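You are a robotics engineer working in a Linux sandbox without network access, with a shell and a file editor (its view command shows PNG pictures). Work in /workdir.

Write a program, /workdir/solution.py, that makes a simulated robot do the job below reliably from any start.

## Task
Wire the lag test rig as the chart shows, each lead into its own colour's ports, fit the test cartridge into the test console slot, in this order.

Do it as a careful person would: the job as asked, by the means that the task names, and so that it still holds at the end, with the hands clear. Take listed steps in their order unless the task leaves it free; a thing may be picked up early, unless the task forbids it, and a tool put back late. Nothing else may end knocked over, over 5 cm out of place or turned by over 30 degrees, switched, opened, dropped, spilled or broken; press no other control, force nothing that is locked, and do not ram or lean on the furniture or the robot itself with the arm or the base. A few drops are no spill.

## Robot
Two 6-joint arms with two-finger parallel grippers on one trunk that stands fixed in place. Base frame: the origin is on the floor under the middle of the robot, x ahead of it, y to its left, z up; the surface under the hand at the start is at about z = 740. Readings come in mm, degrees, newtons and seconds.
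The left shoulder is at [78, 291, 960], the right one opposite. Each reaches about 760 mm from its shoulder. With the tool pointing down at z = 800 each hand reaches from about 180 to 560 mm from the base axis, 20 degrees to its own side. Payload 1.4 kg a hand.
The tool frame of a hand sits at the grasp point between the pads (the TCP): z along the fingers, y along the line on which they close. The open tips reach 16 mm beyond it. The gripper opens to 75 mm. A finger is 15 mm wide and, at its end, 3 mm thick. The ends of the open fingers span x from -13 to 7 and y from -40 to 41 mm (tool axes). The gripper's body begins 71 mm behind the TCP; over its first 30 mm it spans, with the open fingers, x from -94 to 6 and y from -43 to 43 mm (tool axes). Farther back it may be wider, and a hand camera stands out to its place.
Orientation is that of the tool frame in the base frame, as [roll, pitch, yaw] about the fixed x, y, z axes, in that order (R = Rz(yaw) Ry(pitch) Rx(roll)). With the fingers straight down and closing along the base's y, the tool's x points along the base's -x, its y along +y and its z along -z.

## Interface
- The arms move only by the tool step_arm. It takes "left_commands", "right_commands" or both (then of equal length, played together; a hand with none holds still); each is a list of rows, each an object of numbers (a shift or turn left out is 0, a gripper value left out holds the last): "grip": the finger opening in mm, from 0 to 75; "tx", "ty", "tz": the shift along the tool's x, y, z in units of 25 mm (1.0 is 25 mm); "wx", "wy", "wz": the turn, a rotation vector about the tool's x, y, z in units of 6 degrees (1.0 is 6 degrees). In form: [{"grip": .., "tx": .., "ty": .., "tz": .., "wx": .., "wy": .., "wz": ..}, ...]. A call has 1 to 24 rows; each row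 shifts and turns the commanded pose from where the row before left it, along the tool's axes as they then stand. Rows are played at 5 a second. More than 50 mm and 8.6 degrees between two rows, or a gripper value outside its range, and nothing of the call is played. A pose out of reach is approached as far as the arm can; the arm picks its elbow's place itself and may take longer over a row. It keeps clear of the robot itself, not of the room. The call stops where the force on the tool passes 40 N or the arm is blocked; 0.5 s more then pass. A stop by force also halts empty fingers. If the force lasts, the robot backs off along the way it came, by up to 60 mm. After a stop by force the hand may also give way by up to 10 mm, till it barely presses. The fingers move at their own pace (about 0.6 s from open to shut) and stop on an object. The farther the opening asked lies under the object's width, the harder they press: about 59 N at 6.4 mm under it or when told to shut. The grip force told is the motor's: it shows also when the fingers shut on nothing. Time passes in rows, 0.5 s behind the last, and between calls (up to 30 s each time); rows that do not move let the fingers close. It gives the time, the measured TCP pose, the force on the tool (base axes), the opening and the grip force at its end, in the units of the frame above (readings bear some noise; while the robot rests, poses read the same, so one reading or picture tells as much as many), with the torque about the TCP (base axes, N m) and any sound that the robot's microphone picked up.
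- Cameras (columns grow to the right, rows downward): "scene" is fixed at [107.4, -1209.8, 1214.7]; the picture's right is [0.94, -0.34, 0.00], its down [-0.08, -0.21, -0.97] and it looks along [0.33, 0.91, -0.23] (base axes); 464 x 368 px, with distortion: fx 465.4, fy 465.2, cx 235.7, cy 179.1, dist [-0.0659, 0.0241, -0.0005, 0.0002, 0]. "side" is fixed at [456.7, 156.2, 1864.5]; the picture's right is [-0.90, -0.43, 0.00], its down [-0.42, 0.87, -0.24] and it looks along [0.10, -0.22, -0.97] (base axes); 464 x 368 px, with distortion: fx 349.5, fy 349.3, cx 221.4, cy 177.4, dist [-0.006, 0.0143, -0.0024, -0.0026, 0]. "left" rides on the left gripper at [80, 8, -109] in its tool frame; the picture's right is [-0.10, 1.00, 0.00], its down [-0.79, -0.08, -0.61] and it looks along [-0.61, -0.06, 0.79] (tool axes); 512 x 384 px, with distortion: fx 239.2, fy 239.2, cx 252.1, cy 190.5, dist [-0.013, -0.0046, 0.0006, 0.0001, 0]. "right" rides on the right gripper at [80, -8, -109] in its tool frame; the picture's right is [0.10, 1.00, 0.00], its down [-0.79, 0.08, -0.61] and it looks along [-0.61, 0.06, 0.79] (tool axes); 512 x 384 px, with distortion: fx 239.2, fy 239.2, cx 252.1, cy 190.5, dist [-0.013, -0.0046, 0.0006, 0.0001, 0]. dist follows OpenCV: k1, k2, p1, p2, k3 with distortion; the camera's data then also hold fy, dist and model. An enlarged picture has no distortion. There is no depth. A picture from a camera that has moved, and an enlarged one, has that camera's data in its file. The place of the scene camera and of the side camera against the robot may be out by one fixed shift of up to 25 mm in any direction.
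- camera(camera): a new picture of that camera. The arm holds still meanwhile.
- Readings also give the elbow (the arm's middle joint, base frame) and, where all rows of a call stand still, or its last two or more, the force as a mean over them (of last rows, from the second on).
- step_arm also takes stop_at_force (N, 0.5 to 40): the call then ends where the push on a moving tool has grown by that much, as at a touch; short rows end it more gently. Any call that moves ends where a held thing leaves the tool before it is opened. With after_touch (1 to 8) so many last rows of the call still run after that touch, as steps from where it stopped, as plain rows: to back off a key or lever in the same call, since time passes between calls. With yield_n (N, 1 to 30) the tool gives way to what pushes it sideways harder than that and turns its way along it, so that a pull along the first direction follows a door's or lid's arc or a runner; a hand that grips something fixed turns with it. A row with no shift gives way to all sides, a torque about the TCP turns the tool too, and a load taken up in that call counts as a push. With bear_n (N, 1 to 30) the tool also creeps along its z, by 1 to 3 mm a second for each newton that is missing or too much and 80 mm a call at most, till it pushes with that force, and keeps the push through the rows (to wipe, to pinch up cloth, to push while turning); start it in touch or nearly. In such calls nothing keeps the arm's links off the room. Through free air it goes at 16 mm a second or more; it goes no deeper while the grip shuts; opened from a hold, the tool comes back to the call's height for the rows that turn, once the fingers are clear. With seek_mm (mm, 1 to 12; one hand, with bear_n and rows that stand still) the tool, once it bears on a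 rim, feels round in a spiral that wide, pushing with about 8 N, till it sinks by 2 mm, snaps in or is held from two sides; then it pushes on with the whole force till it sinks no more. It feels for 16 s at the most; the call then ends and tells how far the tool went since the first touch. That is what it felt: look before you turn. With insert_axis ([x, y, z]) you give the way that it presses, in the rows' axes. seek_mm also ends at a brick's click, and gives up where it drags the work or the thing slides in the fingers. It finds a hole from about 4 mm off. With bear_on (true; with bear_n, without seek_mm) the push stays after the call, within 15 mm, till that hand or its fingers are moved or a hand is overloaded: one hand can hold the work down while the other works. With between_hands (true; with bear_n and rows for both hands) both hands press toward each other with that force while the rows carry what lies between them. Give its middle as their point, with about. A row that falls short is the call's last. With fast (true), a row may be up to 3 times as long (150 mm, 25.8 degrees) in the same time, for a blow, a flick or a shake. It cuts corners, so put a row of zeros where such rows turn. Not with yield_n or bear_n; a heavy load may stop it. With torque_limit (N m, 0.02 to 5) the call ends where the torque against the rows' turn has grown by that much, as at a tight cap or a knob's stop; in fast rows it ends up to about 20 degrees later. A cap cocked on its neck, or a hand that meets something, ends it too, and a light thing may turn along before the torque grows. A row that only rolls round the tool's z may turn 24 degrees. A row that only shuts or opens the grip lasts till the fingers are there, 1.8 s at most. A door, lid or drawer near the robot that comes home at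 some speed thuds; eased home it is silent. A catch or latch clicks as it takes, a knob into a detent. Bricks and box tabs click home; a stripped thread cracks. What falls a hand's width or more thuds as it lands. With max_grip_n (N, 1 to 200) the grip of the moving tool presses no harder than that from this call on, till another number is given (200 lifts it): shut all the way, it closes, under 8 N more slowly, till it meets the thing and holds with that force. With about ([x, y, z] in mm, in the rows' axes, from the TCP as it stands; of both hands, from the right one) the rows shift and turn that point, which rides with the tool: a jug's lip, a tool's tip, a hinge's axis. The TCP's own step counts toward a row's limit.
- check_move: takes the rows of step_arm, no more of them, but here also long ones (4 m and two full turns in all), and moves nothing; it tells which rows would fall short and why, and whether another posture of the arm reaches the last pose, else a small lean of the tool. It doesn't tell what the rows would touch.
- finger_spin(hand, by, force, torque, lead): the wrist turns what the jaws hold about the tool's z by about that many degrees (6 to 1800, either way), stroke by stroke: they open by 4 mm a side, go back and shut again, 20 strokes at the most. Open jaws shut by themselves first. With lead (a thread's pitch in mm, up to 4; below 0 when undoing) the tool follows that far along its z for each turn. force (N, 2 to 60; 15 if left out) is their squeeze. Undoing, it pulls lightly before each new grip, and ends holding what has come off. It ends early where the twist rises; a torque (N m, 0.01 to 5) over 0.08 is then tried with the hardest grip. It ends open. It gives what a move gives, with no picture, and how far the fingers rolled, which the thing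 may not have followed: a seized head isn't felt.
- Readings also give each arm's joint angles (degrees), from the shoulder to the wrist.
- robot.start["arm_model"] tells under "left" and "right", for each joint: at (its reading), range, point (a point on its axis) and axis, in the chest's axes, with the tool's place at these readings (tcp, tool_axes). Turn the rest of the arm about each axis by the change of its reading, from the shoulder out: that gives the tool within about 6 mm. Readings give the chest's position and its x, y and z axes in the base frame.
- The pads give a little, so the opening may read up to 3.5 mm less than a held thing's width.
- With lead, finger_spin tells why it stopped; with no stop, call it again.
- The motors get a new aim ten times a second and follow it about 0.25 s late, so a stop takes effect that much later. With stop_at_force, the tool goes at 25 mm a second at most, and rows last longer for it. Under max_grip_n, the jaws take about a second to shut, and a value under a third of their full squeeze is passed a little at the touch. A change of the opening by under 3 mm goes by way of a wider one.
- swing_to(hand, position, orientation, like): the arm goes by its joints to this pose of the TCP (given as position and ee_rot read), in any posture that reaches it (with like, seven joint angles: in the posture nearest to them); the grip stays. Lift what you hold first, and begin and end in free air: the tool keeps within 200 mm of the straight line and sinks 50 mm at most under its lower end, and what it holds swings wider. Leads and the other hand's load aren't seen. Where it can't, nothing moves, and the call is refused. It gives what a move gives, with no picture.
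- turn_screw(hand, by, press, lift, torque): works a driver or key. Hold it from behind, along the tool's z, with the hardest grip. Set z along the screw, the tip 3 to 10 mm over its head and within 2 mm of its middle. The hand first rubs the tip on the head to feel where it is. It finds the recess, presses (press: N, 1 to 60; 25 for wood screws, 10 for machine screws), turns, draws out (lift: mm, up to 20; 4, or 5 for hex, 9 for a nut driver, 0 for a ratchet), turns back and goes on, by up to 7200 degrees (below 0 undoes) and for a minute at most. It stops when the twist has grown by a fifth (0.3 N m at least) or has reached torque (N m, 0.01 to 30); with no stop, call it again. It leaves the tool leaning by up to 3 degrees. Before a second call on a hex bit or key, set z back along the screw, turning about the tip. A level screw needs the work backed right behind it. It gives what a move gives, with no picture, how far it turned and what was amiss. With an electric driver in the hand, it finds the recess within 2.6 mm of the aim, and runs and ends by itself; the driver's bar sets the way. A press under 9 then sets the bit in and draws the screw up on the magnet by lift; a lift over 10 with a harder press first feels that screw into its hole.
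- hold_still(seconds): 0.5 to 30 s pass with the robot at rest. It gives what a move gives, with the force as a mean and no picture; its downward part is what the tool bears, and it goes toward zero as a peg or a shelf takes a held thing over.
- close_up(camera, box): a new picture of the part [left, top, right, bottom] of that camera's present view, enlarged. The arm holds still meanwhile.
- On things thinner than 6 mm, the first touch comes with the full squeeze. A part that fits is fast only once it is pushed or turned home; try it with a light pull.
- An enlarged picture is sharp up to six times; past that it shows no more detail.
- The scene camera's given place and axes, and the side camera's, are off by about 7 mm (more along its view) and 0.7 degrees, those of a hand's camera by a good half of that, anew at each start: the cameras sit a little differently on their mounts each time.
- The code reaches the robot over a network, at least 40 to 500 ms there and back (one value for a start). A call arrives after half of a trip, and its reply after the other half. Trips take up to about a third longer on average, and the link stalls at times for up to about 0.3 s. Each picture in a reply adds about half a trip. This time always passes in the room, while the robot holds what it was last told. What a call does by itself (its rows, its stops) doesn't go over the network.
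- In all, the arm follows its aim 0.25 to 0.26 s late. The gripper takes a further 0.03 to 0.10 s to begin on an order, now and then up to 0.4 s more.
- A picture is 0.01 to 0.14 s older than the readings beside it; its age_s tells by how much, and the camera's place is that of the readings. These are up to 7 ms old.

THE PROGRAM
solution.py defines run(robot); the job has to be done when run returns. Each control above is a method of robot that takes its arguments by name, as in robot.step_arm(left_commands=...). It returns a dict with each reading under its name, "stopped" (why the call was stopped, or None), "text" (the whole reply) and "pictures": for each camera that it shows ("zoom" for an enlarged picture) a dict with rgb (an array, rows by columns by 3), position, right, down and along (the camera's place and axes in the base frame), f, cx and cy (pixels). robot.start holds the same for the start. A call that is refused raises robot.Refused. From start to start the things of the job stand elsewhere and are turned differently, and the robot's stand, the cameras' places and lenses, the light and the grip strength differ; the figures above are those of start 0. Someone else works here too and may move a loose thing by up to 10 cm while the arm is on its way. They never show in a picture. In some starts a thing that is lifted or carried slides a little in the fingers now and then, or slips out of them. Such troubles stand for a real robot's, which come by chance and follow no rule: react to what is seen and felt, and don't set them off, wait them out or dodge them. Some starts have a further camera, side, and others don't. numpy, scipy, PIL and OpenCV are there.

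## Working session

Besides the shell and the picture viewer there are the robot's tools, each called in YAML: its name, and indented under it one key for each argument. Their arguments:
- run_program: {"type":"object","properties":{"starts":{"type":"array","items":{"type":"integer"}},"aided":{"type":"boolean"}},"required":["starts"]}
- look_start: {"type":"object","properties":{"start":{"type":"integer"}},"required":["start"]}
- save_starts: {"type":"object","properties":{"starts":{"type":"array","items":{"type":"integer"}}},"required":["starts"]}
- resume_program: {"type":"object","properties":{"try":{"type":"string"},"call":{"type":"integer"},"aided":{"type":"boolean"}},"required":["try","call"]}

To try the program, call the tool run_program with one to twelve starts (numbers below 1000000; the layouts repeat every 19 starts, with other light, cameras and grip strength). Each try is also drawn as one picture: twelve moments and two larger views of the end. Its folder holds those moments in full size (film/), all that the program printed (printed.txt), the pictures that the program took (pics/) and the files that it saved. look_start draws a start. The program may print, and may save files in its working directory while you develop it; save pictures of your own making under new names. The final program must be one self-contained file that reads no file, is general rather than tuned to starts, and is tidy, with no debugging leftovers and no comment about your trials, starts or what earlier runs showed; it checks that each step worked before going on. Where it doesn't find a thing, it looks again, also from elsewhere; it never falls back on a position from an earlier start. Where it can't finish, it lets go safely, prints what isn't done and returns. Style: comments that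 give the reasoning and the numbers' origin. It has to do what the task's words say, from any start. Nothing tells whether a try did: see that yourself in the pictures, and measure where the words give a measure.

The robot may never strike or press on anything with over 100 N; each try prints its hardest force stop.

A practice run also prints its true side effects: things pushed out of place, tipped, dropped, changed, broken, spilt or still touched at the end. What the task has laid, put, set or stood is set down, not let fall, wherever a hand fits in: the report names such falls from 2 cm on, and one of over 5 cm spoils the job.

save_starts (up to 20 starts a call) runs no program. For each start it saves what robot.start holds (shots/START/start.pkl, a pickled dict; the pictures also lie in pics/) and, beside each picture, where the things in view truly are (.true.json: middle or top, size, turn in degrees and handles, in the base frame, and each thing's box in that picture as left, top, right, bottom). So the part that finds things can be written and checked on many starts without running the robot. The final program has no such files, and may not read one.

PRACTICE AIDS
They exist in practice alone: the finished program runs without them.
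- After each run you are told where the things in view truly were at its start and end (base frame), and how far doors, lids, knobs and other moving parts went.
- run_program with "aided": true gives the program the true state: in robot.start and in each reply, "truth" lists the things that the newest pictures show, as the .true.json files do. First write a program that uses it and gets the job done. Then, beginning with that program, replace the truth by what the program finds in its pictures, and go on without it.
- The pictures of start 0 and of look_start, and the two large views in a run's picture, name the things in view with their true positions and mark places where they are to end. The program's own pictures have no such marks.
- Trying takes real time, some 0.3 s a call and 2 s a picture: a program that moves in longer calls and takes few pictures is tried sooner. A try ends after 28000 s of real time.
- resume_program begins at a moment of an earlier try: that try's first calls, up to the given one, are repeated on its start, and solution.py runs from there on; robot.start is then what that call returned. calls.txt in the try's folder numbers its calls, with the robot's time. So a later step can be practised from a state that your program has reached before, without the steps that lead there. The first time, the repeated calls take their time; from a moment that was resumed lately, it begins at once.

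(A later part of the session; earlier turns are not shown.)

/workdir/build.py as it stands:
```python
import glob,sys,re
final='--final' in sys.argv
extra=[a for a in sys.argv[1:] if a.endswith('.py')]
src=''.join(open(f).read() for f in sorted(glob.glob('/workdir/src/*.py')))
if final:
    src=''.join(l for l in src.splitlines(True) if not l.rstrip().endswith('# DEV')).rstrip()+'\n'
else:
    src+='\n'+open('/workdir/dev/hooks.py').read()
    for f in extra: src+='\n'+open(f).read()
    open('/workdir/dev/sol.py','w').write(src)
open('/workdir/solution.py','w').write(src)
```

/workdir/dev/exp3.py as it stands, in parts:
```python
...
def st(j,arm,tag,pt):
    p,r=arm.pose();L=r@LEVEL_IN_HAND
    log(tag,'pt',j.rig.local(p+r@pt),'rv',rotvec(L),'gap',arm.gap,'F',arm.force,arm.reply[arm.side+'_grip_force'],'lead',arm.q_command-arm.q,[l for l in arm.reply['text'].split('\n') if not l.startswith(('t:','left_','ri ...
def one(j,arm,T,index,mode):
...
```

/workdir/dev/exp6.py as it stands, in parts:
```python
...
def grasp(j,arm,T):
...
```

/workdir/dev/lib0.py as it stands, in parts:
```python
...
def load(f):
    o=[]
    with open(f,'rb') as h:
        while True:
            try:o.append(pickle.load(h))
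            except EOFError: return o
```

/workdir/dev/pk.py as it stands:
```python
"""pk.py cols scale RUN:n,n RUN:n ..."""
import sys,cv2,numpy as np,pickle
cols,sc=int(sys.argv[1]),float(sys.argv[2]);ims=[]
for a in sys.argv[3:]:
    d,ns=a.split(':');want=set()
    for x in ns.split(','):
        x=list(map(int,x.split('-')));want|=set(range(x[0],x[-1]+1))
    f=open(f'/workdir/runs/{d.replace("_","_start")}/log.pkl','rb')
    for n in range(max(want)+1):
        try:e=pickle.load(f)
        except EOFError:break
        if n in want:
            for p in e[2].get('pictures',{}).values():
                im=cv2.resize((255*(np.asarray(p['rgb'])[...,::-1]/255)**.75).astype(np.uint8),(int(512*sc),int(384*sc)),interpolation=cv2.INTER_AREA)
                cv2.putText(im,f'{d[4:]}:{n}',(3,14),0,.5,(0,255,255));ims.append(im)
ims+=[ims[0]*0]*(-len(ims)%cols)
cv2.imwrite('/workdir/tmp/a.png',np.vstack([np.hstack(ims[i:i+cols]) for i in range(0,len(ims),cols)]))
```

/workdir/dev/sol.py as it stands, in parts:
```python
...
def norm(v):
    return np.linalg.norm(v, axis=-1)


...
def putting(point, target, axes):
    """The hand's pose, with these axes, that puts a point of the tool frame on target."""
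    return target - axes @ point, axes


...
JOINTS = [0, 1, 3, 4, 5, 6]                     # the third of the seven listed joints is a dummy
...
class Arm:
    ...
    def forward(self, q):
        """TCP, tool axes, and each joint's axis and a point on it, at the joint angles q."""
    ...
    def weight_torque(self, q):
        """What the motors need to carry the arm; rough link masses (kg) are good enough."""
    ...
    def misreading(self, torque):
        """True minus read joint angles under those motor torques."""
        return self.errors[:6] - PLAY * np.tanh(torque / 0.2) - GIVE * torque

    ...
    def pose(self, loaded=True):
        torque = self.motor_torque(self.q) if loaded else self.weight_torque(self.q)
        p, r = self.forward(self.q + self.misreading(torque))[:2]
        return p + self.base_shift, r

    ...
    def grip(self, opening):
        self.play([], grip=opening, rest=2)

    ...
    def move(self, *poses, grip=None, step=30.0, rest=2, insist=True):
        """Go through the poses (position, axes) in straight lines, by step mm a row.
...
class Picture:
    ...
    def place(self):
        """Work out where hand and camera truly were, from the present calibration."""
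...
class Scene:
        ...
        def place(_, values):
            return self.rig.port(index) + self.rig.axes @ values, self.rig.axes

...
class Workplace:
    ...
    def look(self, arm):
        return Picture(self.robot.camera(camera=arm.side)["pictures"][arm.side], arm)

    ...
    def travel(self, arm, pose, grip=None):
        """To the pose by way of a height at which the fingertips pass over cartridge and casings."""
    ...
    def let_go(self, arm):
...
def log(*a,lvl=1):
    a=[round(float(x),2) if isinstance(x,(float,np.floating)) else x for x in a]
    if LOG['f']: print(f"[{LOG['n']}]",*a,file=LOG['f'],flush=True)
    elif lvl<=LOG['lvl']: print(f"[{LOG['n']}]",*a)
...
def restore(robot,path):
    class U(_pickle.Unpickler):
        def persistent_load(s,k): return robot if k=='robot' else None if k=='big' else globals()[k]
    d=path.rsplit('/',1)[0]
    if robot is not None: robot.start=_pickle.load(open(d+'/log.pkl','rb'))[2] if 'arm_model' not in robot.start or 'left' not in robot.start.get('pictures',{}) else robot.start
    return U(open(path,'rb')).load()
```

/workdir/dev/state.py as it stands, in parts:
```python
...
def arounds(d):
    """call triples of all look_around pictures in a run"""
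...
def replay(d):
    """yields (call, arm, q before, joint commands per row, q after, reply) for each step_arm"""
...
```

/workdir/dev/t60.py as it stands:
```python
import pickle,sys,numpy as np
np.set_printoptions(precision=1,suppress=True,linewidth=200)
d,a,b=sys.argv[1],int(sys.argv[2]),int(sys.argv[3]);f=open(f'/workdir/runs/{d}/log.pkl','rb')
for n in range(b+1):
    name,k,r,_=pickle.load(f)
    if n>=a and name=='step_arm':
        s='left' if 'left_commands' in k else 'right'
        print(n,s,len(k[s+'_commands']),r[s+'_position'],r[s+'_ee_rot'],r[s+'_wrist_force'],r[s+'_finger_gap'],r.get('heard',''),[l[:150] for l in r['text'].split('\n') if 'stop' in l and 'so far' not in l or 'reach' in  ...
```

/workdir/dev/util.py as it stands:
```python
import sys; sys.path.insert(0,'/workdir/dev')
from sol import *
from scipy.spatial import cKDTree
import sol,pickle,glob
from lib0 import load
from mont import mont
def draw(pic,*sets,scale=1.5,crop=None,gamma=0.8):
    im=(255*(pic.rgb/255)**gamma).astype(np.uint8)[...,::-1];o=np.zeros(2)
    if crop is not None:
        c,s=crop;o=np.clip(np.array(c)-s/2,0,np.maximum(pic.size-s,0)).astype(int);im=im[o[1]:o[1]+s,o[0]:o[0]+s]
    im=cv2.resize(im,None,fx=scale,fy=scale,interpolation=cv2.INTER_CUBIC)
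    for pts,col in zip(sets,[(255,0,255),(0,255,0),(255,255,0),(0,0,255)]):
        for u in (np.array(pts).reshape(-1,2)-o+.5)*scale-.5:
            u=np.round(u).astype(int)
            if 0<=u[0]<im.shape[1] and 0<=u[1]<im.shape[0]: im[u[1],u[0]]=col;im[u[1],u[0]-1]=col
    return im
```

```bash
cd /workdir && cat src/n_grasp.py; sed -n 1,110p src/h_scene.py
```

```text
# ------------------------------------------------------------------------------ planning a grasp
# back: how far behind the pin's tip; point (tool frame) goes on target; entry: where the shut
# fingers go down first, to part the raised cables; direct: the plug can be put in from this hold.
Grasp = collections.namedtuple("Grasp", "cost arm back point target axes width opening entry direct")


def worst(values):
    """The third largest value, so that a stray point or two don't count."""
    return np.sort(np.r_[0, 0, 0, values])[-3]


class LeadEnd:
    """One plug with the first stretch of its cable, and everything else that lies around it."""

    def __init__(self, place, scene, colour, plug, loose=()):
        self.place, self.rig, self.colour, self.plug = place, place.rig, colour, plug
        points, colours = scene.cables
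        view = scene.pictures[0]
        self.line = trace(plug, points[colours == colour], view.eye, self.rig.bench)
        for other in loose:                     # their pins have no colour to be found by
            pin = other[:3] + patch(range(18), (-1, 1)) @ plug_axes(*other[3:]).T
            points, colours = np.vstack([points, pin]), np.r_[colours, ["metal"] * len(pin)]
        distance, back = cKDTree(self.line * [1, 1, 0.5]).query(points * [1, 1, 0.5])
        # A cable's height is unsure, so this end's is also told by its place in the first picture.
        seen = cKDTree(view.project(self.line[52:])).query(view.project(points))[0] / view.scale(plug[:3])
        own = (colours == colour) & ((distance < np.where(back < 52, 7.5, 4)) | (seen < 4))
        own |= (back < 19) & (distance < 4.5)
        self.others, self.colours = points[~own], colours[~own]
        for index in place.plugged:
            if norm(self.rig.port(index) - self.line[7]) > 12:
                self.others = np.vstack([self.others, place.plugged_line(index)])
                self.colours = np.r_[self.colours, [PORTS[index][0]] * len(place.plugged_line(index))]

    def top(self, points, within):
        """The height of the highest other cable near these points, or the bench's."""
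        return self.rig.bench + worst(self.others[plan_distance(self.others, points) < within, 2] - self.rig.bench)

    def crowding(self, target, yaw, pitch, top, opening):
        """What other cables cost a grasp of something whose top is that far over target, and its entry.

        Low ones must lie outside the open fingers. Raised ones can be pushed aside, the less easily
        the nearer they are to their ports.
        """
        ahead, aside, up = ((self.others - target) @ rot(yaw * Z)).T
        height, (rear, front) = up + PLUG_RADIUS, np.tan(np.radians([pitch, 41 - pitch]))
        swept = (height > 0.5) & (ahead > -8 - rear * height) & (ahead < 11 + front * height) & (abs(aside) < 45)
        outside = opening / 2 + 3 + 0.15 * height + 1
        cost, high = 3 * worst(ramp(outside - abs(aside), -2, 3)[swept & (up < top + 3.5)]), swept & (up >= top + 3.5)
        if not worst((outside + 3 - abs(aside))[high]):
            return cost, None
        entries, aside = np.arange(-26, 27, 2.0)[:, None], aside[high]
        pushed = np.maximum(outside[high] - np.sign(aside - entries) * aside, 0)
        stiffness = 1 + 4 * ramp(self.rig.local(self.others[high])[:, 0], -70, -35)
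        costs = [3 * worst(ramp(abs(aside - entry), 10, 4.5)) + worst(push * stiffness) / 50 + abs(entry[0]) / 200
                 for entry, push in zip(entries, pushed)]
        entry = entries[np.argmin(costs)] * level(yaw + 90) + (top + 1.5 + PLUG_RADIUS) * Z
        return cost + min(costs), target + entry

    def winding(self, back, index):
        """The cost of carrying the plug over a wired cable that it passes under close behind the fingers."""
        distance, along = cKDTree(self.line[:, :2]).query(self.others[:, :2])
        over = (distance < 3) & (along > back) & (self.others[:, 2] > self.line[along, 2] + 2)
        costs = []
        for point, colour, at in zip(self.others[over], self.colours[over], along[over]):
            ports = [self.rig.port(i) for i in ports_of(colour) if i in self.place.plugged]
            if ports:
                across = np.cross(Z, min(ports, key=lambda port: norm(port - point)) - point)
                sides = (np.array([self.line[back], self.rig.port(index)]) - point) @ unit(across)
                costs.append(ramp(-sides[0] * np.sign(sides[1]), -2, 4) * ramp(at - back, 110, 30))
        return 1.5 * worst(costs)

    def grasps(self, index, backs, postures, tried):
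        """The grasps at those places behind the tip, for either arm, with what they cost so far."""
        able = {arm: self.place.serves(arm, index) for arm in self.rig.arms}
        for back in backs:
            spot, yaw = self.line[back], heading(self.line[back - 6] - self.line[back + 6])
            radius = np.interp(back - 7, [37.4, 41.5, 51.4], [PLUG_RADIUS, 4.3, CABLE_RADIUS])
            base = self.winding(back, index) + 0.012 * abs(back - HOLD_AT)
            gaps, height = [(4, 4), (1.7, 4), (4, 1.7), (2, 2)], max(spot[2] - self.rig.bench, PLUG_RADIUS)
            if radius < 4:                      # a cable's place is less sure: open wider, and go right down
                gaps, height = [(8, 8), (4, 4), (2, 6), (6, 2)], height if height > 22 else PLUG_RADIUS
            for (left, right), (pitch, turn, extra) in itertools.product(gaps, postures):
                target = np.r_[spot[:2], self.rig.bench + height] + (left - right) / 2 * level(yaw + 90)
                opening, fits = 2 * radius + left + right, not extra and 29 <= back <= 40
                pitch += fits * np.clip(self.plug[4] - np.clip(self.plug[4], -2, 2), -25, 12)
                cost, entry = self.crowding(target, yaw + turn, pitch, spot[2] + radius - target[2], opening)
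                # Leaning fingers get at a thin cable with one corner only.
                cost += base + extra + 0.06 * max(8 - left - right, -2) + 0.02 * (pitch - 5) * (radius < 4)
                for arm in self.rig.arms:
                    direct, far = fits and able[arm], arm is not self.place.nearer(self.rig.port(index))
                    stale = sum(0.45 * ramp(abs(back - old.back), 14, 2) + 0.1 * (old.arm is arm)
                                for old in tried if old.direct == direct)
                    yield Grasp(cost + stale + 0.9 * (not direct) + 0.1 * far, arm, back, pads(pitch), target,
                                hand_axes(pitch, yaw + turn), 2 * radius, opening, entry, direct)

    def best_grasp(self, index, tried=(), backs=(31, 34, 29, 37, 40, 24, 46, 60, 70, 80, 90, 100),
                   postures=((PITCH, 0, 0), (5, 0, 0.1), (15, 0, 0.1), (40, 0, 0.2), (PITCH, 180, 0.3), (5, 180, 0.3))):
        """The cheapest grasp that is in reach and leaves the hand room; None if there is none.

        A posture is pitch, turn and extra cost. Grasps like those tried before cost more.
        """
        best, reached = None, {}
        for grasp in sorted(self.grasps(index, backs, postures, tried), key=lambda grasp: grasp.cost):
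            if best and best.cost <= grasp.cost:
                break
            p, r = putting(grasp.point, grasp.target, grasp.axes)
            key = (grasp.arm, grasp.back, r.tobytes())
            if key not in reached:
                reached[key] = grasp.arm.reaches(p - 4 * X, r) and self.place.room(p, r, 10, index) > 3
            room = self.place.room(p, r, grasp.opening, index) if reached[key] else 0
            if room > 3:
                grasp = grasp._replace(cost=grasp.cost + 0.6 * ramp(room, 10, 3))
                best = grasp if not best or grasp.cost < best.cost else best
        return best

    def way_out(self, grasp):
        """The level shift that draws the part ahead of the fingers out from under other leads."""
        front, start = self.line[:grasp.back - 8:3], grasp.target if grasp.entry is None else grasp.entry
        above = self.others[self.others[:, 2] > front[:, 2].mean() + 2]
        shifts = grid(0 * X, -X, np.arange(0.0, 90, 6), Y, np.arange(-54.0, 55, 6)).reshape(-1, 3)
        shifts = shifts @ rot(heading(self.line[0] - self.line[grasp.back + 10]) * Z).T
        paths = start + (grasp.target + shifts - start)[:, None] * np.linspace(0, 1, 16)[:, None]
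        covered = ramp(plan_distance(front + shifts[:, None], above), 10, 5).max(1)
        hit = ramp(plan_distance(paths, self.others[self.others[:, 2] > grasp.target[2] - 2]), 8, 3).max(1)
        near_fronts = ramp(self.rig.local(front[0] + shifts)[:, 0], -14, -4) + (shifts[:, 0] > 1)
        p, r = grasp.arm.pose()
        order = np.argsort(norm(shifts) / 60 + 2.5 * covered + 1.5 * hit + 3 * near_fronts)
        return next(shift for shift in shifts[order] if not shift.any() or grasp.arm.reaches(p + shift, r, 6))

    def free_spot(self, index, grasp):
        """Where to lay the plug so that it can be taken directly, and the hand's pose for that."""
        rig, plug, spots = self.rig, self.plug, []
        other_ports = np.array([-at for other, (_, at) in enumerate(PORTS) if other != index])
        wired_end = [-PORTS[other][1] for other in ports_of(self.colour) if other in self.place.plugged]
        for x, y, share in itertools.product(range(-150, -75, 10), range(-126, 127, 7), (0, 0.5, 1)):
            y += rig.local(plug[:3])[1]
            spot = np.r_[rig.world([x, y, PLUG_RADIUS]), share * wrap(plug[3])]
            cost = (norm(spot[:3] - plug[:3]) + norm(spot[:3] - rig.port(index)) + 2 * abs(spot[3])) / 250
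            cost += ramp(abs(other_ports - y).min(), 30, 10) * ramp(x, -120, -70) + 9 * (y > 10)
            # Close beside its wired end, the stiff cable pushes a plug forward again.
            spots.append((cost + sum(ramp(abs(y - end), 150, 50) for end in wired_end), spot))
        bodies = np.array([spot[:3] + patch(range(0, 61, 6), [0]) @ rot(spot[3] * Z).T for _, spot in spots])
        crowded = 2.5 * ramp(plan_distance(bodies, self.others).min(1), 24, 6)
        helpers, options = [arm for arm in rig.arms if self.place.serves(arm, index)], []
        spots = [(cost + more, spot) for (cost, spot), more in zip(spots, crowded)]
        for cost, spot in sorted(spots, key=lambda item: item[0]):
            if options and cost >= min(option[0] for option in options):
                break
            turn = rot((spot[3] - plug[3]) * Z)
            pose = putting(grasp.point, spot[:3] + turn @ (grasp.target - plug[:3]) * [1, 1, 0], turn @ grasp.axes)
            later = putting(PADS, spot[:3] + 5 * X, hand_axes(PITCH, spot[3]))
            if grasp.arm.reaches(*pose) and self.place.room(*pose, 22) > 8:
                options.append((cost + 3 * (not any(arm.reaches(*later) for arm in helpers)), spot, pose))
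        if not options:
            raise Failed(f"there is no room to lay the {self.colour} plug")
        return min(options, key=lambda option: option[0])[1:]


# ------------------------------------------------------------------ the leads in three dimensions
class Scene:
    """The leads about a point, from pictures of one hand's camera taken from different places.

    The leads are stiff: wired ones hang in the air, and so may a loose plug. One picture will do
    only while everything still lies on the bench.
    """

    def __init__(self, place, centre, pictures):
        self.plugged, self.centre, self.pictures = place.plugged, centre, pictures
        self.rig = rig = place.rig
        self.maps, self.bare = [], []           # by picture and colour: where it is, and surely is not
        rings = [rig.port(index) + 10 * CIRCLE for index in range(len(PORTS))]
        for picture in pictures:
            rig.align(picture, self.plugged)
            maps, clear = colour_maps(rig.balanced(picture), picture.focal[0] / 250), picture.clear(2)
            # The rings would pass for leads, and so would the dark or pale fronts for black or white.
            tops, fronts = (1 - picture.cover(rings + [rig.world(box_corners((-2, -690, z), (200, 50, 70)))], 0)
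                            for z in (48, 0))
            seen = {colour: clear * (tops if colour in HUES else fronts) for colour in COLOURS}
            self.maps.append({colour: maps[colour] * seen[colour] for colour in COLOURS})
            free = 1 - np.max(list(self.maps[-1].values()), 0)
            self.bare.append({colour: free * seen[colour] for colour in COLOURS})

    def shows(self, colour, points):
        """For a two-dimensional array of points: 1 where all pictures show that colour, -1 where none can."""
        return np.mean([picture.sample(picture.project(points), maps[colour] - bare[colour])
                        for picture, maps, bare in zip(self.pictures, self.maps, self.bare)], 0)

    def views(self, colour):
        """The pictures, each with a mask of what is not hidden by the fingers or another lead."""
        return [(picture, picture.clear(1) * (np.max([maps[c] for c in HUES if c != colour], 0) < 0.9))
                for picture, maps in zip(self.pictures, self.maps)]

    def loose_plugs(self, colour, known=(), least=1.7):
        """The plugs of that colour that are in no port, surest first; known ones are tried as well.

        Plugs score 2.4, or about 1.8 under other leads; bundles of cable seldom pass 1.6.
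        """
        rig, heights, found = self.rig, np.arange(0, 66, 1.5), []
        guesses = [(FAINTEST_PLUG, plug) for plug in known]
        along = rig.local(self.centre)[1] + np.arange(-230, 230, 1.5)
        region = rig.world(grid(PLUG_RADIUS * Z, X, np.arange(-340, 30, 1.5), Y, along[along > -PORTS[-1][1] - 150]))
        spread = [4, 4, 4, 8, 12] if len(self.pictures) > 1 else [4, 4, 1.5, 6, 3]
        wired = [piece for index in ports_of(colour) if index in self.plugged
                 for piece in plug_pieces(rig.port(index) + self.plugged[index] * X, rig.axes)]

        def body(plug):
            return plug[:3] + patch(range(20, 41, 4), (-4, 0, 4)) @ plug_axes(*plug[3:]).T

        for picture, maps in zip(self.pictures, self.maps):
            scale = picture.scale(self.centre)
            own = maps[colour] * (1 - picture.cover(wired, 2 * scale))
            # A cable across a plug cuts it in two; such gaps are bridged.
            across = cv2.dilate(np.max([maps[other] for other in COLOURS if other != colour], 0), disc(1.2 * scale))
            own = np.maximum(own, across * cv2.morphologyEx(own, cv2.MORPH_CLOSE, disc(8 * scale)))
            for score, plug in find_plugs(picture, own, maps["yellow"], region):
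                # Slide it up the line of sight till the other pictures show it too.
                ray = (picture.eye - plug[:3]) / (picture.eye - plug[:3])[2]
                agreed = self.shows(colour, body(plug) + heights[:, None, None] * ray).mean(1)
                plug[:3] += heights[(agreed - heights / 300).argmax()] * ray
                if agreed.max() > 0.2:
                    guesses.append((score, plug))
        for score, plug in sorted(guesses, key=lambda guess: -guess[0]):
            if all(sure < 2.2 or norm(plug[:3] - other[:3]) > 9 for sure, other in found):
                fit = Fit(self.views(colour), lying, plug_outline, plug, spread, 3)
                score += fit.share() + self.shows(colour, body(fit.values)[None]).mean() / 2
                log("  plug", colour, rig.local(fit.values[:3]), fit.values[3:], score, fit.share(), lvl=2)  # DEV
                if score > least and fit.share() > least / 3.1 and not self.in_a_port(fit.values):
                    found.append((score, fit.values))
        plugs = [plug for _, plug in sorted(found, key=lambda item: -item[0])]
        return [plug for k, plug in enumerate(plugs)
                if all(norm((plug[:3] - other[:3]) @ plug_axes(*other[3:]) / [30, 9, 15]) > 1 for other in plugs[:k])]

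    def in_a_port(self, plug):
        return any(norm((plug[:3] - self.rig.port(index) + 20 * X) / [12, 4, 5]) < 1 for index in range(len(PORTS)))

    def depth_in(self, index):
        """How deep a plug's pin is in that port; None if no plug of its colour shows there."""
        def place(_, values):
            return self.rig.port(index) + self.rig.axes @ values, self.rig.axes

        def edges(picture, tip, axes):
            points, normals, parts = plug_outline(picture, tip, axes)
            return points[parts >= BODY], normals[parts >= BODY], parts[parts >= BODY]

        colour = PORTS[index][0]
        fit = max((Fit(self.views(colour), place, edges, [depth, 0, 0], [4, 0.7, 0.5], 2.5)
                   for depth in (PIN_LENGTH, 10, 6)), key=Fit.share)
        rear = self.rig.port(index) + grid(fit.values, -X, np.arange(30.0, 51), Y, np.array([-1.5, 1.5]))
        log("  port", index, fit.values, fit.share(), self.shows(colour, rear).mean(), lvl=2)  # DEV
        # A plug scores 1 or more, an empty port 0.4 at most.
        return fit.values[0] if fit.share() + self.shows(colour, rear).mean() / 2 > 0.72 else None

    def cables(self):
        """Points on all leads but for the wired plugs, and each one's colour.

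        A point belongs to a lead if all three pictures show its colour there, or two do and it is
        hidden in the third. On each of the first picture's lines of sight the best match is taken.
        """
        x, y, _ = self.rig.local(self.centre)
        plan = grid(y * Y, X, np.arange(x - 130, min(x + 140, 0), 2), Y, np.arange(-160.0, 160, 2))
        feet, heights, eye = self.rig.world(plan.reshape(-1, 1, 3)), np.arange(1.5, 66, 1.5), self.pictures[0].eye
        points = feet + heights[:, None] * (eye - feet) / (eye[2] - self.rig.bench)
        pixels, found = [picture.project(points) for picture in self.pictures], []
        for colour in COLOURS:
            match = -heights / 300              # in doubt, a cable lies low
            for picture, maps, bare, at in zip(self.pictures, self.maps, self.bare, pixels):
                own = sum(share * cv2.GaussianBlur(maps[colour], (0, 0), blur * picture.scale(self.centre))
```

```bash
cd /workdir && grep -B1 "CHECK" runs/034_start20021/log.txt | grep port | cut -c1-100 | head -14; cat > dev/t61.py <<'E'
from state import *
import re
V=[]
for D in sorted(glob.glob('/workdir/runs/03[24]_start*')):
    d=D.split('/')[-1];ns={n-1 for t in arounds(d) for n in t}
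    for n,a,q0,qs,q,rep in replay(d):
        if rep['stopped']: break
        if n in ns: V.append((norm((qs[-1]-q)[3:5]),d,n,qs[-1]-q,rep[a.side+'_grip_force'],rep[a.side+'_finger_gap']))
V.sort(key=lambda v:-v[0]);print(len(V))
for v in V[:8]:print(*v)
V.sort(key=lambda v:-v[4])
for v in V[:4]:print(*v)
E
cd dev && time python3 t61.py
```

```text
[775]   port 10 [14.15 -0.32 -0.09] 0.99 0.45
[775]   port 11 [14.22 -0.02 -0.28] 0.96 1.0
[775]   port 12 [14.27  0.35  0.13] 0.97 0.48
[775]   port 13 [14.21 -0.05 -0.02] 0.98 1.0
[781]   port 7 [14.12  0.07 -0.15] 0.95 1.0
[781]   port 8 [13.89  0.46 -0.05] 0.94 1.0
[781]   port 9 [14.01  0.14  0.13] 0.94 1.0
[788]   port 4 [13.7   0.12  0.1 ] 0.91 1.0
[788]   port 5 [13.02 -0.05 -0.02] 0.86 1.0
[788]   port 6 [14.2   0.25  0.11] 0.85 1.0
[794]   port 0 [13.36  0.16 -0.08] 0.97 1.0
[794]   port 1 [11.78  0.41 -0.17] 0.95 0.6
[794]   port 2 [13.37 -0.12 -0.12] 0.86 1.0
[794]   port 3 [13.04  0.56 -0.03] 0.91 0.54
1667
11.980790109021852 034_start30003 692 [ 1.68 -1.65  0.21  8.4  -8.54 -0.82] 0.0 24.3
8.221028555153715 034_start20021 716 [ 1.49  0.44 -1.4   2.61 -7.8   0.63] 0.1 74.7
4.831831992762282 034_start30017 558 [-0.93  0.65 -1.27  4.83  0.01 -0.87] 1.3 74.9
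4.508811458114919 034_start30017 560 [ 0.57 -2.09 -0.16  3.81 -2.41 -0.64] 3.1 4.0
2.8274797635398916 034_start30019 233 [ 0.01 -0.65  2.78 -2.82  0.23 -0.32] 0.0 75.1
2.589818420741343 032_start1014 339 [-0.28  0.34  1.03 -2.57 -0.35 -0.09] 0.1 75.0
2.3209005508179166 032_start1014 709 [ 0.    0.5   0.73 -2.16 -0.86 -0.  ] 0.1 74.8
2.2997338724958567 034_start30008 671 [-0.02 -0.87 -0.84  2.18  0.74 -0.26] 0.0 4.1
4.508811458114919 034_start30017 560 [ 0.57 -2.09 -0.16  3.81 -2.41 -0.64] 3.1 4.0
4.831831992762282 034_start30017 558 [-0.93  0.65 -1.27  4.83  0.01 -0.87] 1.3 74.9
1.7375270383635406 032_start1032 459 [-0.11  1.08 -1.88  1.59 -0.71  0.15] 0.3 75.0
2.049063155661051 032_start1031 248 [ 0.62  0.78  0.49 -2.05  0.03  0.48] 0.2 74.6
real	0m49.597s
user	0m47.183s
sys	0m1.548s
```

```bash
cd /workdir && python3 dev/t60.py 034_start30003 676 700 | cut -c1-200; python3 dev/t60.py 034_start20021 704 724 | cut -c1-200; grep -E "^\[(6[6-9][0-9])\] (PLUG|closed|lift|lay)" runs/034_start30003/log.txt;  grep -E "^\[(69[0-9]|7[01][0-9])\] (PLUG|closed|lift|lay)" runs/034_start20021/log.txt; python3 dev/pk.py 5 0.75 034_30003:668-699 034_20021:692-724
```

```text
677 left 2 [413.1, 5.0, 788.1] [-178.4, 2.5, 122.6] [-1.6, 1.3, 0.1] 20.8  []
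678 left 2 [414.7, 5.8, 788.1] [-178.5, 2.5, 120.9] [-0.1, 0.2, -0.4] 20.8  []
679 left 11 [416.1, 3.6, 757.7] [-178.7, 3.0, 120.9] [-2.9, 3.3, 4.8] 20.8  []
680 left 6 [417.0, 4.7, 757.7] [-178.8, 3.3, 121.0] [2.6, -3.9, 1.3] 20.8  []
681 left 4 [415.7, 4.2, 757.3] [-178.7, 3.2, 120.9] [6.4, -5.4, 9.9] 20.8  []
682 left 2 [416.0, 3.5, 757.9] [-178.8, 3.3, 120.8] [2.1, -1.0, 2.7] 20.8  []
684 left 2 [416.3, 3.6, 757.9] [-178.8, 3.3, 120.9] [-3.2, 2.5, 1.4] 1.9  []
685 left 10 [407.3, 23.6, 799.5] [-177.3, 1.8, 121.2] [1.3, -1.9, -4.2] 1.9  []
687 left 15 [385.3, 13.2, 792.2] [176.1, 6.6, -164.8] [9.7, -4.7, -3.5] 1.9  []
688 left 4 [385.5, 8.7, 772.5] [177.5, 6.7, -165.4] [4.3, 2.6, 3.4] 1.9  []
689 left 10 [380.2, 0.5, 756.9] [178.4, 5.3, -166.1] [-1.2, 6.3, 2.6] 1.9  []
690 left 2 [384.1, -3.5, 757.4] [179.4, 5.7, -165.9] [-1.8, 8.2, 2.3] 11.6  []
691 left 6 [387.1, -1.8, 815.4] [-179.5, 8.2, -164.9] [6.5, 3.0, -5.0] 11.6  []
692 left 9 [425.2, 6.4, 879.7] [176.8, 8.1, 179.3] [0.1, 7.4, -8.9] 24.3  []
694 left 8 [331.2, -94.6, 891.9] [176.9, 14.6, 175.2] [-6.0, 8.5, -1.5] 4.6  []
696 left 10 [352.4, 101.9, 878.5] [176.6, 17.4, 176.0] [5.0, -4.6, -0.6] 4.6  []
698 left 8 [267.5, 277.0, 979.0] [179.3, -0.1, 177.4] [-0.8, -0.9, -3.6] 4.6  []
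699 right 15 [436.5, -21.3, 843.1] [176.8, 5.5, 128.4] [-8.7, -5.3, -1.5] 19.4  []
700 right 6 [440.7, -21.2, 798.6] [176.0, 5.9, 128.8] [0.3, 0.4, 2.7] 19.4  []
704 right 3 [383.6, -201.4, 756.3] [179.4, 17.5, -124.0] [0.0, -0.4, 8.9] 13.3  []
705 right 2 [384.0, -200.9, 757.2] [179.4, 17.7, -123.9] [-3.5, -1.5, 1.5] 13.3  []
707 right 2 [383.3, -200.8, 757.3] [179.2, 17.6, -124.0] [-2.4, -1.1, 1.2] 2.2  []
708 right 10 [371.0, -182.2, 802.2] [-178.9, 19.0, -123.4] [2.4, -2.0, -4.6] 2.2  []
710 right 7 [379.9, -155.6, 799.8] [179.2, 16.5, -149.9] [-5.4, -4.5, 1.2] 2.2  []
711 right 7 [396.6, -122.8, 802.9] [177.7, 15.5, -175.3] [-5.7, -6.0, 0.5] 2.2  []
712 right 4 [395.9, -120.2, 769.1] [177.5, 15.8, -174.9] [-0.4, -1.4, 2.6] 2.2  []
713 right 7 [395.9, -120.8, 757.5] [177.6, 15.5, -175.0] [1.1, -0.4, 3.8] 2.2  []
714 right 2 [397.0, -120.5, 757.3] [177.5, 15.8, -175.0] [-1.0, -1.2, 4.8] 12.2  []
715 right 6 [391.8, -123.5, 827.9] [178.3, 17.8, -175.1] [5.3, -1.5, -4.1] 12.2  []
716 right 9 [427.5, -135.6, 885.0] [-176.8, 4.4, -179.5] [-3.2, -7.1, -5.3] 74.7  []
718 right 8 [359.4, 6.1, 889.6] [173.4, 14.3, -178.3] [6.0, 4.2, 0.0] 3.3  []
720 right 10 [377.0, -207.3, 890.6] [177.5, 18.4, -177.5] [6.0, 2.8, 1.1] 3.3  []
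722 right 10 [469.4, -128.4, 899.4] [177.1, 0.7, -178.7] [-5.8, -3.1, -0.4] 75.1  []
724 right 8 [434.6, -19.2, 887.7] [176.5, 17.9, -179.0] [7.7, 7.2, -0.1] 3.0  []
[662] closed 0.0
[671] PLUG blue left [-125.2  -390.89    7.68] [-71.92  -1.97] cost 1.69 False 90 21.0 None
[684] closed 1.9
[684] lift [-1.61 18.91  0.  ] 58.2
[686] lay anew [-130.   -334.89    5.8 ] -0.0
[697] PLUG blue right [-123.   -363.74   12.19] [-51.46  -1.4 ] cost 1.62 False 24 19.6 None
[697] PLUG purple right [-151.16 -507.52    7.63] [50.44 -0.41] cost 1.67 False 70 13.0 None
[707] closed 2.2
[707] lift [-23.47  18.69   0.  ] 45.7
[709] lay anew [-120.   -458.52    5.8 ] 0.0
```

View /workdir/tmp/a.png

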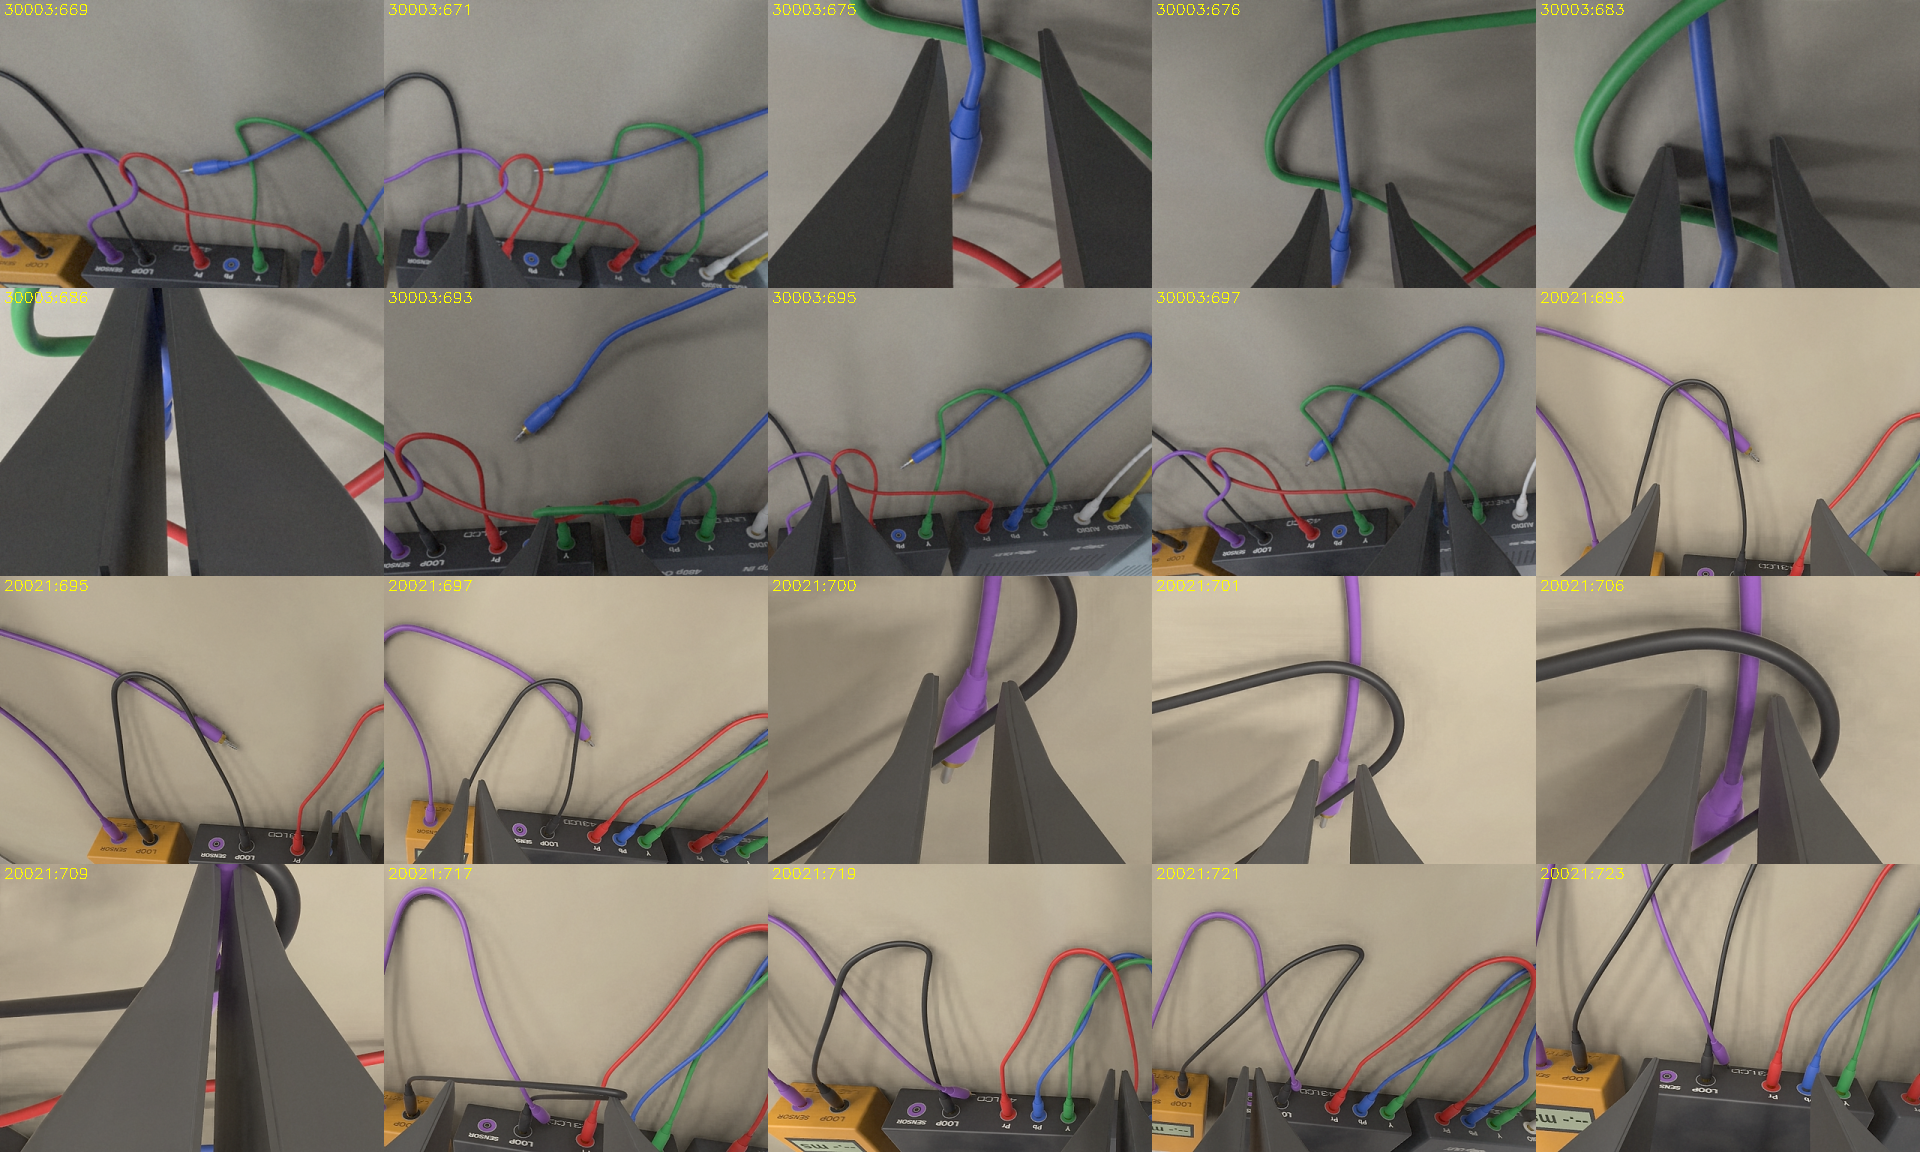

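```bash
cd /workdir && cp -r src src_v6 && python3 - <<'E'
import sys;sys.path.insert(0,'dev');from ed import sub
sub('b_arm','''    def motor_torque(self, q):''','''    @property
    def bend(self):
        """Degrees by which the wrist falls short of its command: 1.2 for each newton on the fingers."""
        return norm((self.q_command - self.q)[3:5])

    def motor_torque(self, q):''')
sub('p_wire','''            if norm((arm.q_command - arm.q)[3:5]) > 6:      # 5 N; a free lead bends the wrist by 1 to 4 degrees
''','''            if arm.bend > 6:                    # a free lead bends the wrist by 1 to 4 degrees
''','''        end.plug[:4] = spot
        self.place.let_go(grasp.arm)
''','''        end.plug[:4] = spot
        self.place.let_go(grasp.arm)
        # A wired lead that the fingers have dragged along drops off them once it is back in its place.
        over = np.r_[grasp.target[:2], self.rig.bench + 115]
        grasp.arm.move(putting(grasp.point, over, grasp.axes), step=25, insist=False)
''')
sub('m_job','''class Workplace:
''','''AJAR = 10                   # an opening that neither clamps a cable nor stretches a loop of one


class Workplace:
''','''        """Up, then before its own shoulder. The right hand goes farther out, to leave the left one
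        room; on the left there are shelves."""
        p, r = arm.pose()
        arm.move((np.array([np.clip(p[0], 290, 440), p[1], max(p[2], 900)]), r),
''','''        """Clear of the body, up, then before its own shoulder. The right hand goes farther out, to
        leave the left one room; on the left there are shelves."""
        (x, y, z), r = arm.pose()
        arm.move((np.array([max(x, 300), y, max(z, 845)]), r), (np.array([np.clip(x, 300, 440), y, max(z, 900)]), r),
''','''            self.let_go(arm)

    def attempt''','''            self.let_go(arm)
        else:
            arm.grip(AJAR)

    def attempt''','''                self.travel(arm, pose, grip=75 if abs(aside) < 50 else 4)
''','''                opening = 75 if abs(aside) < 50 else AJAR
                self.travel(arm, pose, opening)
                if arm.bend > 4:                # under 3 unless a lead hangs on the hand or the command has strayed
                    log("HELD BACK", arm.bend)  # DEV
                    arm.grip(AJAR)
                    arm.in_step = False
                    self.travel(arm, pose, opening)
''',"or from aside past the shut ones.","or from aside past them.")
E
cat > dev/exp11.py <<'E'
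def _run(robot):
    d,n,side,pick=CASE_
    w=restore(robot,f'/workdir/runs/034_start{d}/ck_{n}.pkl')[0];place=w.place;arm=getattr(place,side)
    if pick:
        f=open(f'/workdir/runs/034_start{d}/log.pkl','rb')
        for i in range(pick+1): rep=_pickle.load(f)[2]
        q=np.array(rep[side+'_joint angles'])[JOINTS];p,r=arm.forward(q+arm.misreading(arm.weight_torque(q)))[:2];p=p+arm.base_shift
        arm.move((p+109*Z,r),step=25,insist=False);print('bend',arm.bend);place.look(arm)
    colour=restore(robot,f'/workdir/runs/034_start{d}/ck_{n}.pkl')[1]
    place.attempt(w.locate,colour,tries=2);print(arm.bend,arm.heard)
E
for c in "a 30017,557,'left',548" "b 30017,557,'left',0" "c 30003,691,'left',684" "d 30003,691,'left',0" "e 20021,715,'right',707"; do set -- $c; (cat dev/exp11.py; echo "CASE_=($2)") > tmp/exp_$1.py; done; python3 build.py tmp/exp_a.py
```

```text
(no output)
```

resume_program:
  try: "034_start30017"
  call: 557

```text
start 30017: the program ran to its end; ended at 925 s after 8 calls; force stops 0; side effects: none; picture: runs/035_start30017/film.png
truly, at the start (base frame, mm): yellow lead middle [341.0, 240.0, 743.0]; yellow plug middle [450.0, 276.0, 746.0], turned -83.0 degrees; yellow plug middle [455.0, 230.0, 746.0], turned -83.0 degrees; white lead middle [307.0, 316.0, 743.0]; white plug middle [414.0, 356.0, 746.0], turned -81.0 degrees; white plug middle [421.0, 310.0, 746.0], turned -81.0 degrees; green lead middle [256.0, 15.0, 743.0]; green plug middle [358.0, 67.0, 746.0], turned -74.0 degrees; green plug middle [371.0, 20.0, 746.0], turned -76.0 degrees; blue lead middle [330.0, 167.0, 743.0]; blue plug middle [443.0, 183.0, 746.0], turned -93.0 degrees; blue plug middle [441.0, 137.0, 746.0], turned -93.0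 degrees; red lead middle [346.0, 71.0, 743.0]; red plug middle [459.0, 55.0, 746.0], turned -110.0 degrees; red plug middle [444.0, 12.0, 746.0], turned -110.0 degrees; black lead middle [281.0, -234.0, 743.0]
truly, at the end (base frame, mm): yellow lead middle [392.0, 305.0, 760.0]; yellow plug middle [498.0, 388.0, 770.0], turned -90.0 degrees; yellow plug middle [498.0, 253.0, 770.0], turned -90.0 degrees; white lead middle [391.0, 289.0, 756.0]; white plug middle [498.0, 352.0, 770.0], turned -91.0 degrees; white plug middle [498.0, 219.0, 770.0], turned -90.0 degrees; green lead middle [380.0, 65.0, 756.0]; green plug middle [458.0, 170.0, 748.0], turned -49.0 degrees; green plug middle [498.0, 31.0, 770.0], turned -90.0 degrees; blue lead middle [391.0, 68.0, 755.0]; blue plug middle [498.0, 135.0, 770.0], turned -90.0 degrees; blue plug middle [498.0, -3.0, 770.0], turned -91.0 degrees; red lead middle [407.0, 74.0, 758.0]; red plug middle [497.0, 101.0, 770.0], turned -90.0 degrees; red plug middle [498.0, -36.0, 770.0], turned -91.0 degrees; black lead middle [390.0, -168.0, 757.0]
bend 0.5703626844772429
0.5355496809000315 snap
```

```bash
cd /workdir && python3 build.py tmp/exp_b.py
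```

```text
(no output)
```

resume_program:
  try: "034_start30017"
  call: 557

```text
start 30017: the program ran to its end; ended at 937 s after 14 calls; force stops 1, the hardest at 51 N; side effects: none; picture: runs/036_start30017/film.png
truly, at the start (base frame, mm): yellow lead middle [341.0, 240.0, 743.0]; yellow plug middle [450.0, 276.0, 746.0], turned -83.0 degrees; yellow plug middle [455.0, 230.0, 746.0], turned -83.0 degrees; white lead middle [307.0, 316.0, 743.0]; white plug middle [414.0, 356.0, 746.0], turned -81.0 degrees; white plug middle [421.0, 310.0, 746.0], turned -81.0 degrees; green lead middle [256.0, 15.0, 743.0]; green plug middle [358.0, 67.0, 746.0], turned -74.0 degrees; green plug middle [371.0, 20.0, 746.0], turned -76.0 degrees; blue lead middle [330.0, 167.0, 743.0]; blue plug middle [443.0, 183.0, 746.0], turned -93.0 degrees; blue plug middle [441.0, 137.0, 746.0], turned -93.0 degrees; red lead middle [346.0, 71.0, 743.0]; red plug middle [459.0, 55.0, 746.0], turned -110.0 degrees; red plug middle [444.0, 12.0, 746.0], turned -110.0 degrees; black lead middle [281.0, -234.0, 743.0]
truly, at the end (base frame, mm): yellow lead middle [392.0, 305.0, 760.0]; yellow plug middle [498.0, 388.0, 770.0], turned -90.0 degrees; yellow plug middle [498.0, 253.0, 770.0], turned -90.0 degrees; white lead middle [391.0, 289.0, 756.0]; white plug middle [498.0, 352.0, 770.0], turned -91.0 degrees; white plug middle [498.0, 219.0, 770.0], turned -90.0 degrees; green lead middle [381.0, 65.0, 761.0]; green plug middle [473.0, 142.0, 749.0], turned -72.0 degrees; green plug middle [498.0, 31.0, 770.0], turned -90.0 degrees; blue lead middle [391.0, 69.0, 760.0]; blue plug middle [498.0, 135.0, 770.0], turned -90.0 degrees; blue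 plug middle [498.0, -3.0, 770.0], turned -90.0 degrees; red lead middle [410.0, 77.0, 761.0]; red plug middle [496.0, 101.0, 770.0], turned -90.0 degrees; red plug middle [497.0, -37.0, 770.0], turned -90.0 degrees; black lead middle [390.0, -168.0, 757.0]
locate: left arm: stopped in row 7 (left hand): the force on the tool passed its limit at 51 N (the readings are from after the stop); the commanded pose is now the measured one
0.8192567914514397 snapthud
```

```bash
cd /workdir && cp final_v1.py solution.py; python3 dev/t60.py 035_start30017 1 8 | cut -c1-200; python3 dev/t60.py 036_start30017 1 14 | cut -c1-200; grep -v "align\|plug green" runs/036_start30017/log.txt | cut -c1-150; python3 dev/pk.py 4 0.9 035_30017:1-8 036_30017:1-14
```

```text
1 left 7 [330.3, 88.3, 863.7] [175.2, 3.7, -166.4] [-6.1, 5.4, -0.5] 13.0  []
3 left 8 [403.7, 179.3, 893.5] [178.9, 1.3, -180.0] [-7.2, 3.2, -1.1] 74.2  []
5 left 8 [369.6, 63.5, 889.4] [-178.7, 19.0, -178.3] [5.5, -4.3, -0.1] 9.4  []
7 left 10 [367.5, 273.5, 888.9] [179.7, 18.2, -179.9] [5.9, -1.4, 0.1] 9.4  []
1 left 8 [404.7, 173.4, 885.8] [178.4, 1.1, -179.7] [-6.3, 0.8, -4.8] 74.9  []
2 left 2 [414.6, 162.6, 883.6] [-178.4, 3.1, -179.1] [-4.2, -1.4, -6.0] 9.7  []
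3 left 9 [413.5, 161.7, 898.5] [-169.1, 15.8, -178.9] [-6.0, 1.4, -3.8] 9.4  ['stopped in row 7 (left hand): the force on the tool passed its limit at 51 N (the readings are from after the stop); the 
4 left 2 [404.7, 166.8, 901.4] [-171.3, 13.0, -179.1] [-5.9, 2.4, -2.4] 9.4 thud []
5 left 2 [404.8, 166.8, 901.5] [-171.3, 13.0, -179.1] [-5.0, 0.3, -1.4] 9.4  []
6 left 9 [271.9, 274.6, 1000.0] [176.9, 2.4, -179.4] [3.4, -1.2, 2.8] 9.4  []
7 left 6 [299.9, 244.3, 1029.2] [-178.9, 14.6, 171.5] [-1.4, 1.5, -4.0] 9.4  []
8 left 6 [276.4, 273.3, 1002.4] [177.6, 4.6, 179.8] [0.5, -0.5, 2.5] 9.4  []
9 left 10 [406.8, 170.8, 893.9] [179.9, 2.5, -179.0] [-6.7, 3.1, -1.4] 74.9  []
11 left 8 [367.1, 62.9, 890.3] [-178.4, 18.8, -178.1] [6.7, -5.6, -0.7] 10.4  []
13 left 10 [365.4, 274.7, 889.0] [179.6, 18.0, -179.8] [5.3, -0.1, 0.5] 10.4  []
[1] HELD BACK 4.85
[3] STOP ['t: 920.0', "left joints allow a turn about the tool's z of: [140.0, -100.0]", 'stops so far: 1, the hardest at 51 N', 'stopped in row 7 (le
[3] FAILED locate left arm: stopped in row 7 (left hand): the force on the tool passed its limit at 51 N (the readings are from after the stop); the c
[4] SOUND heard thud
[8] resync [ 1.51  2.86 -5.57  6.11  2.62  1.94]
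[14] END real 34.94 cpu 2.03
```

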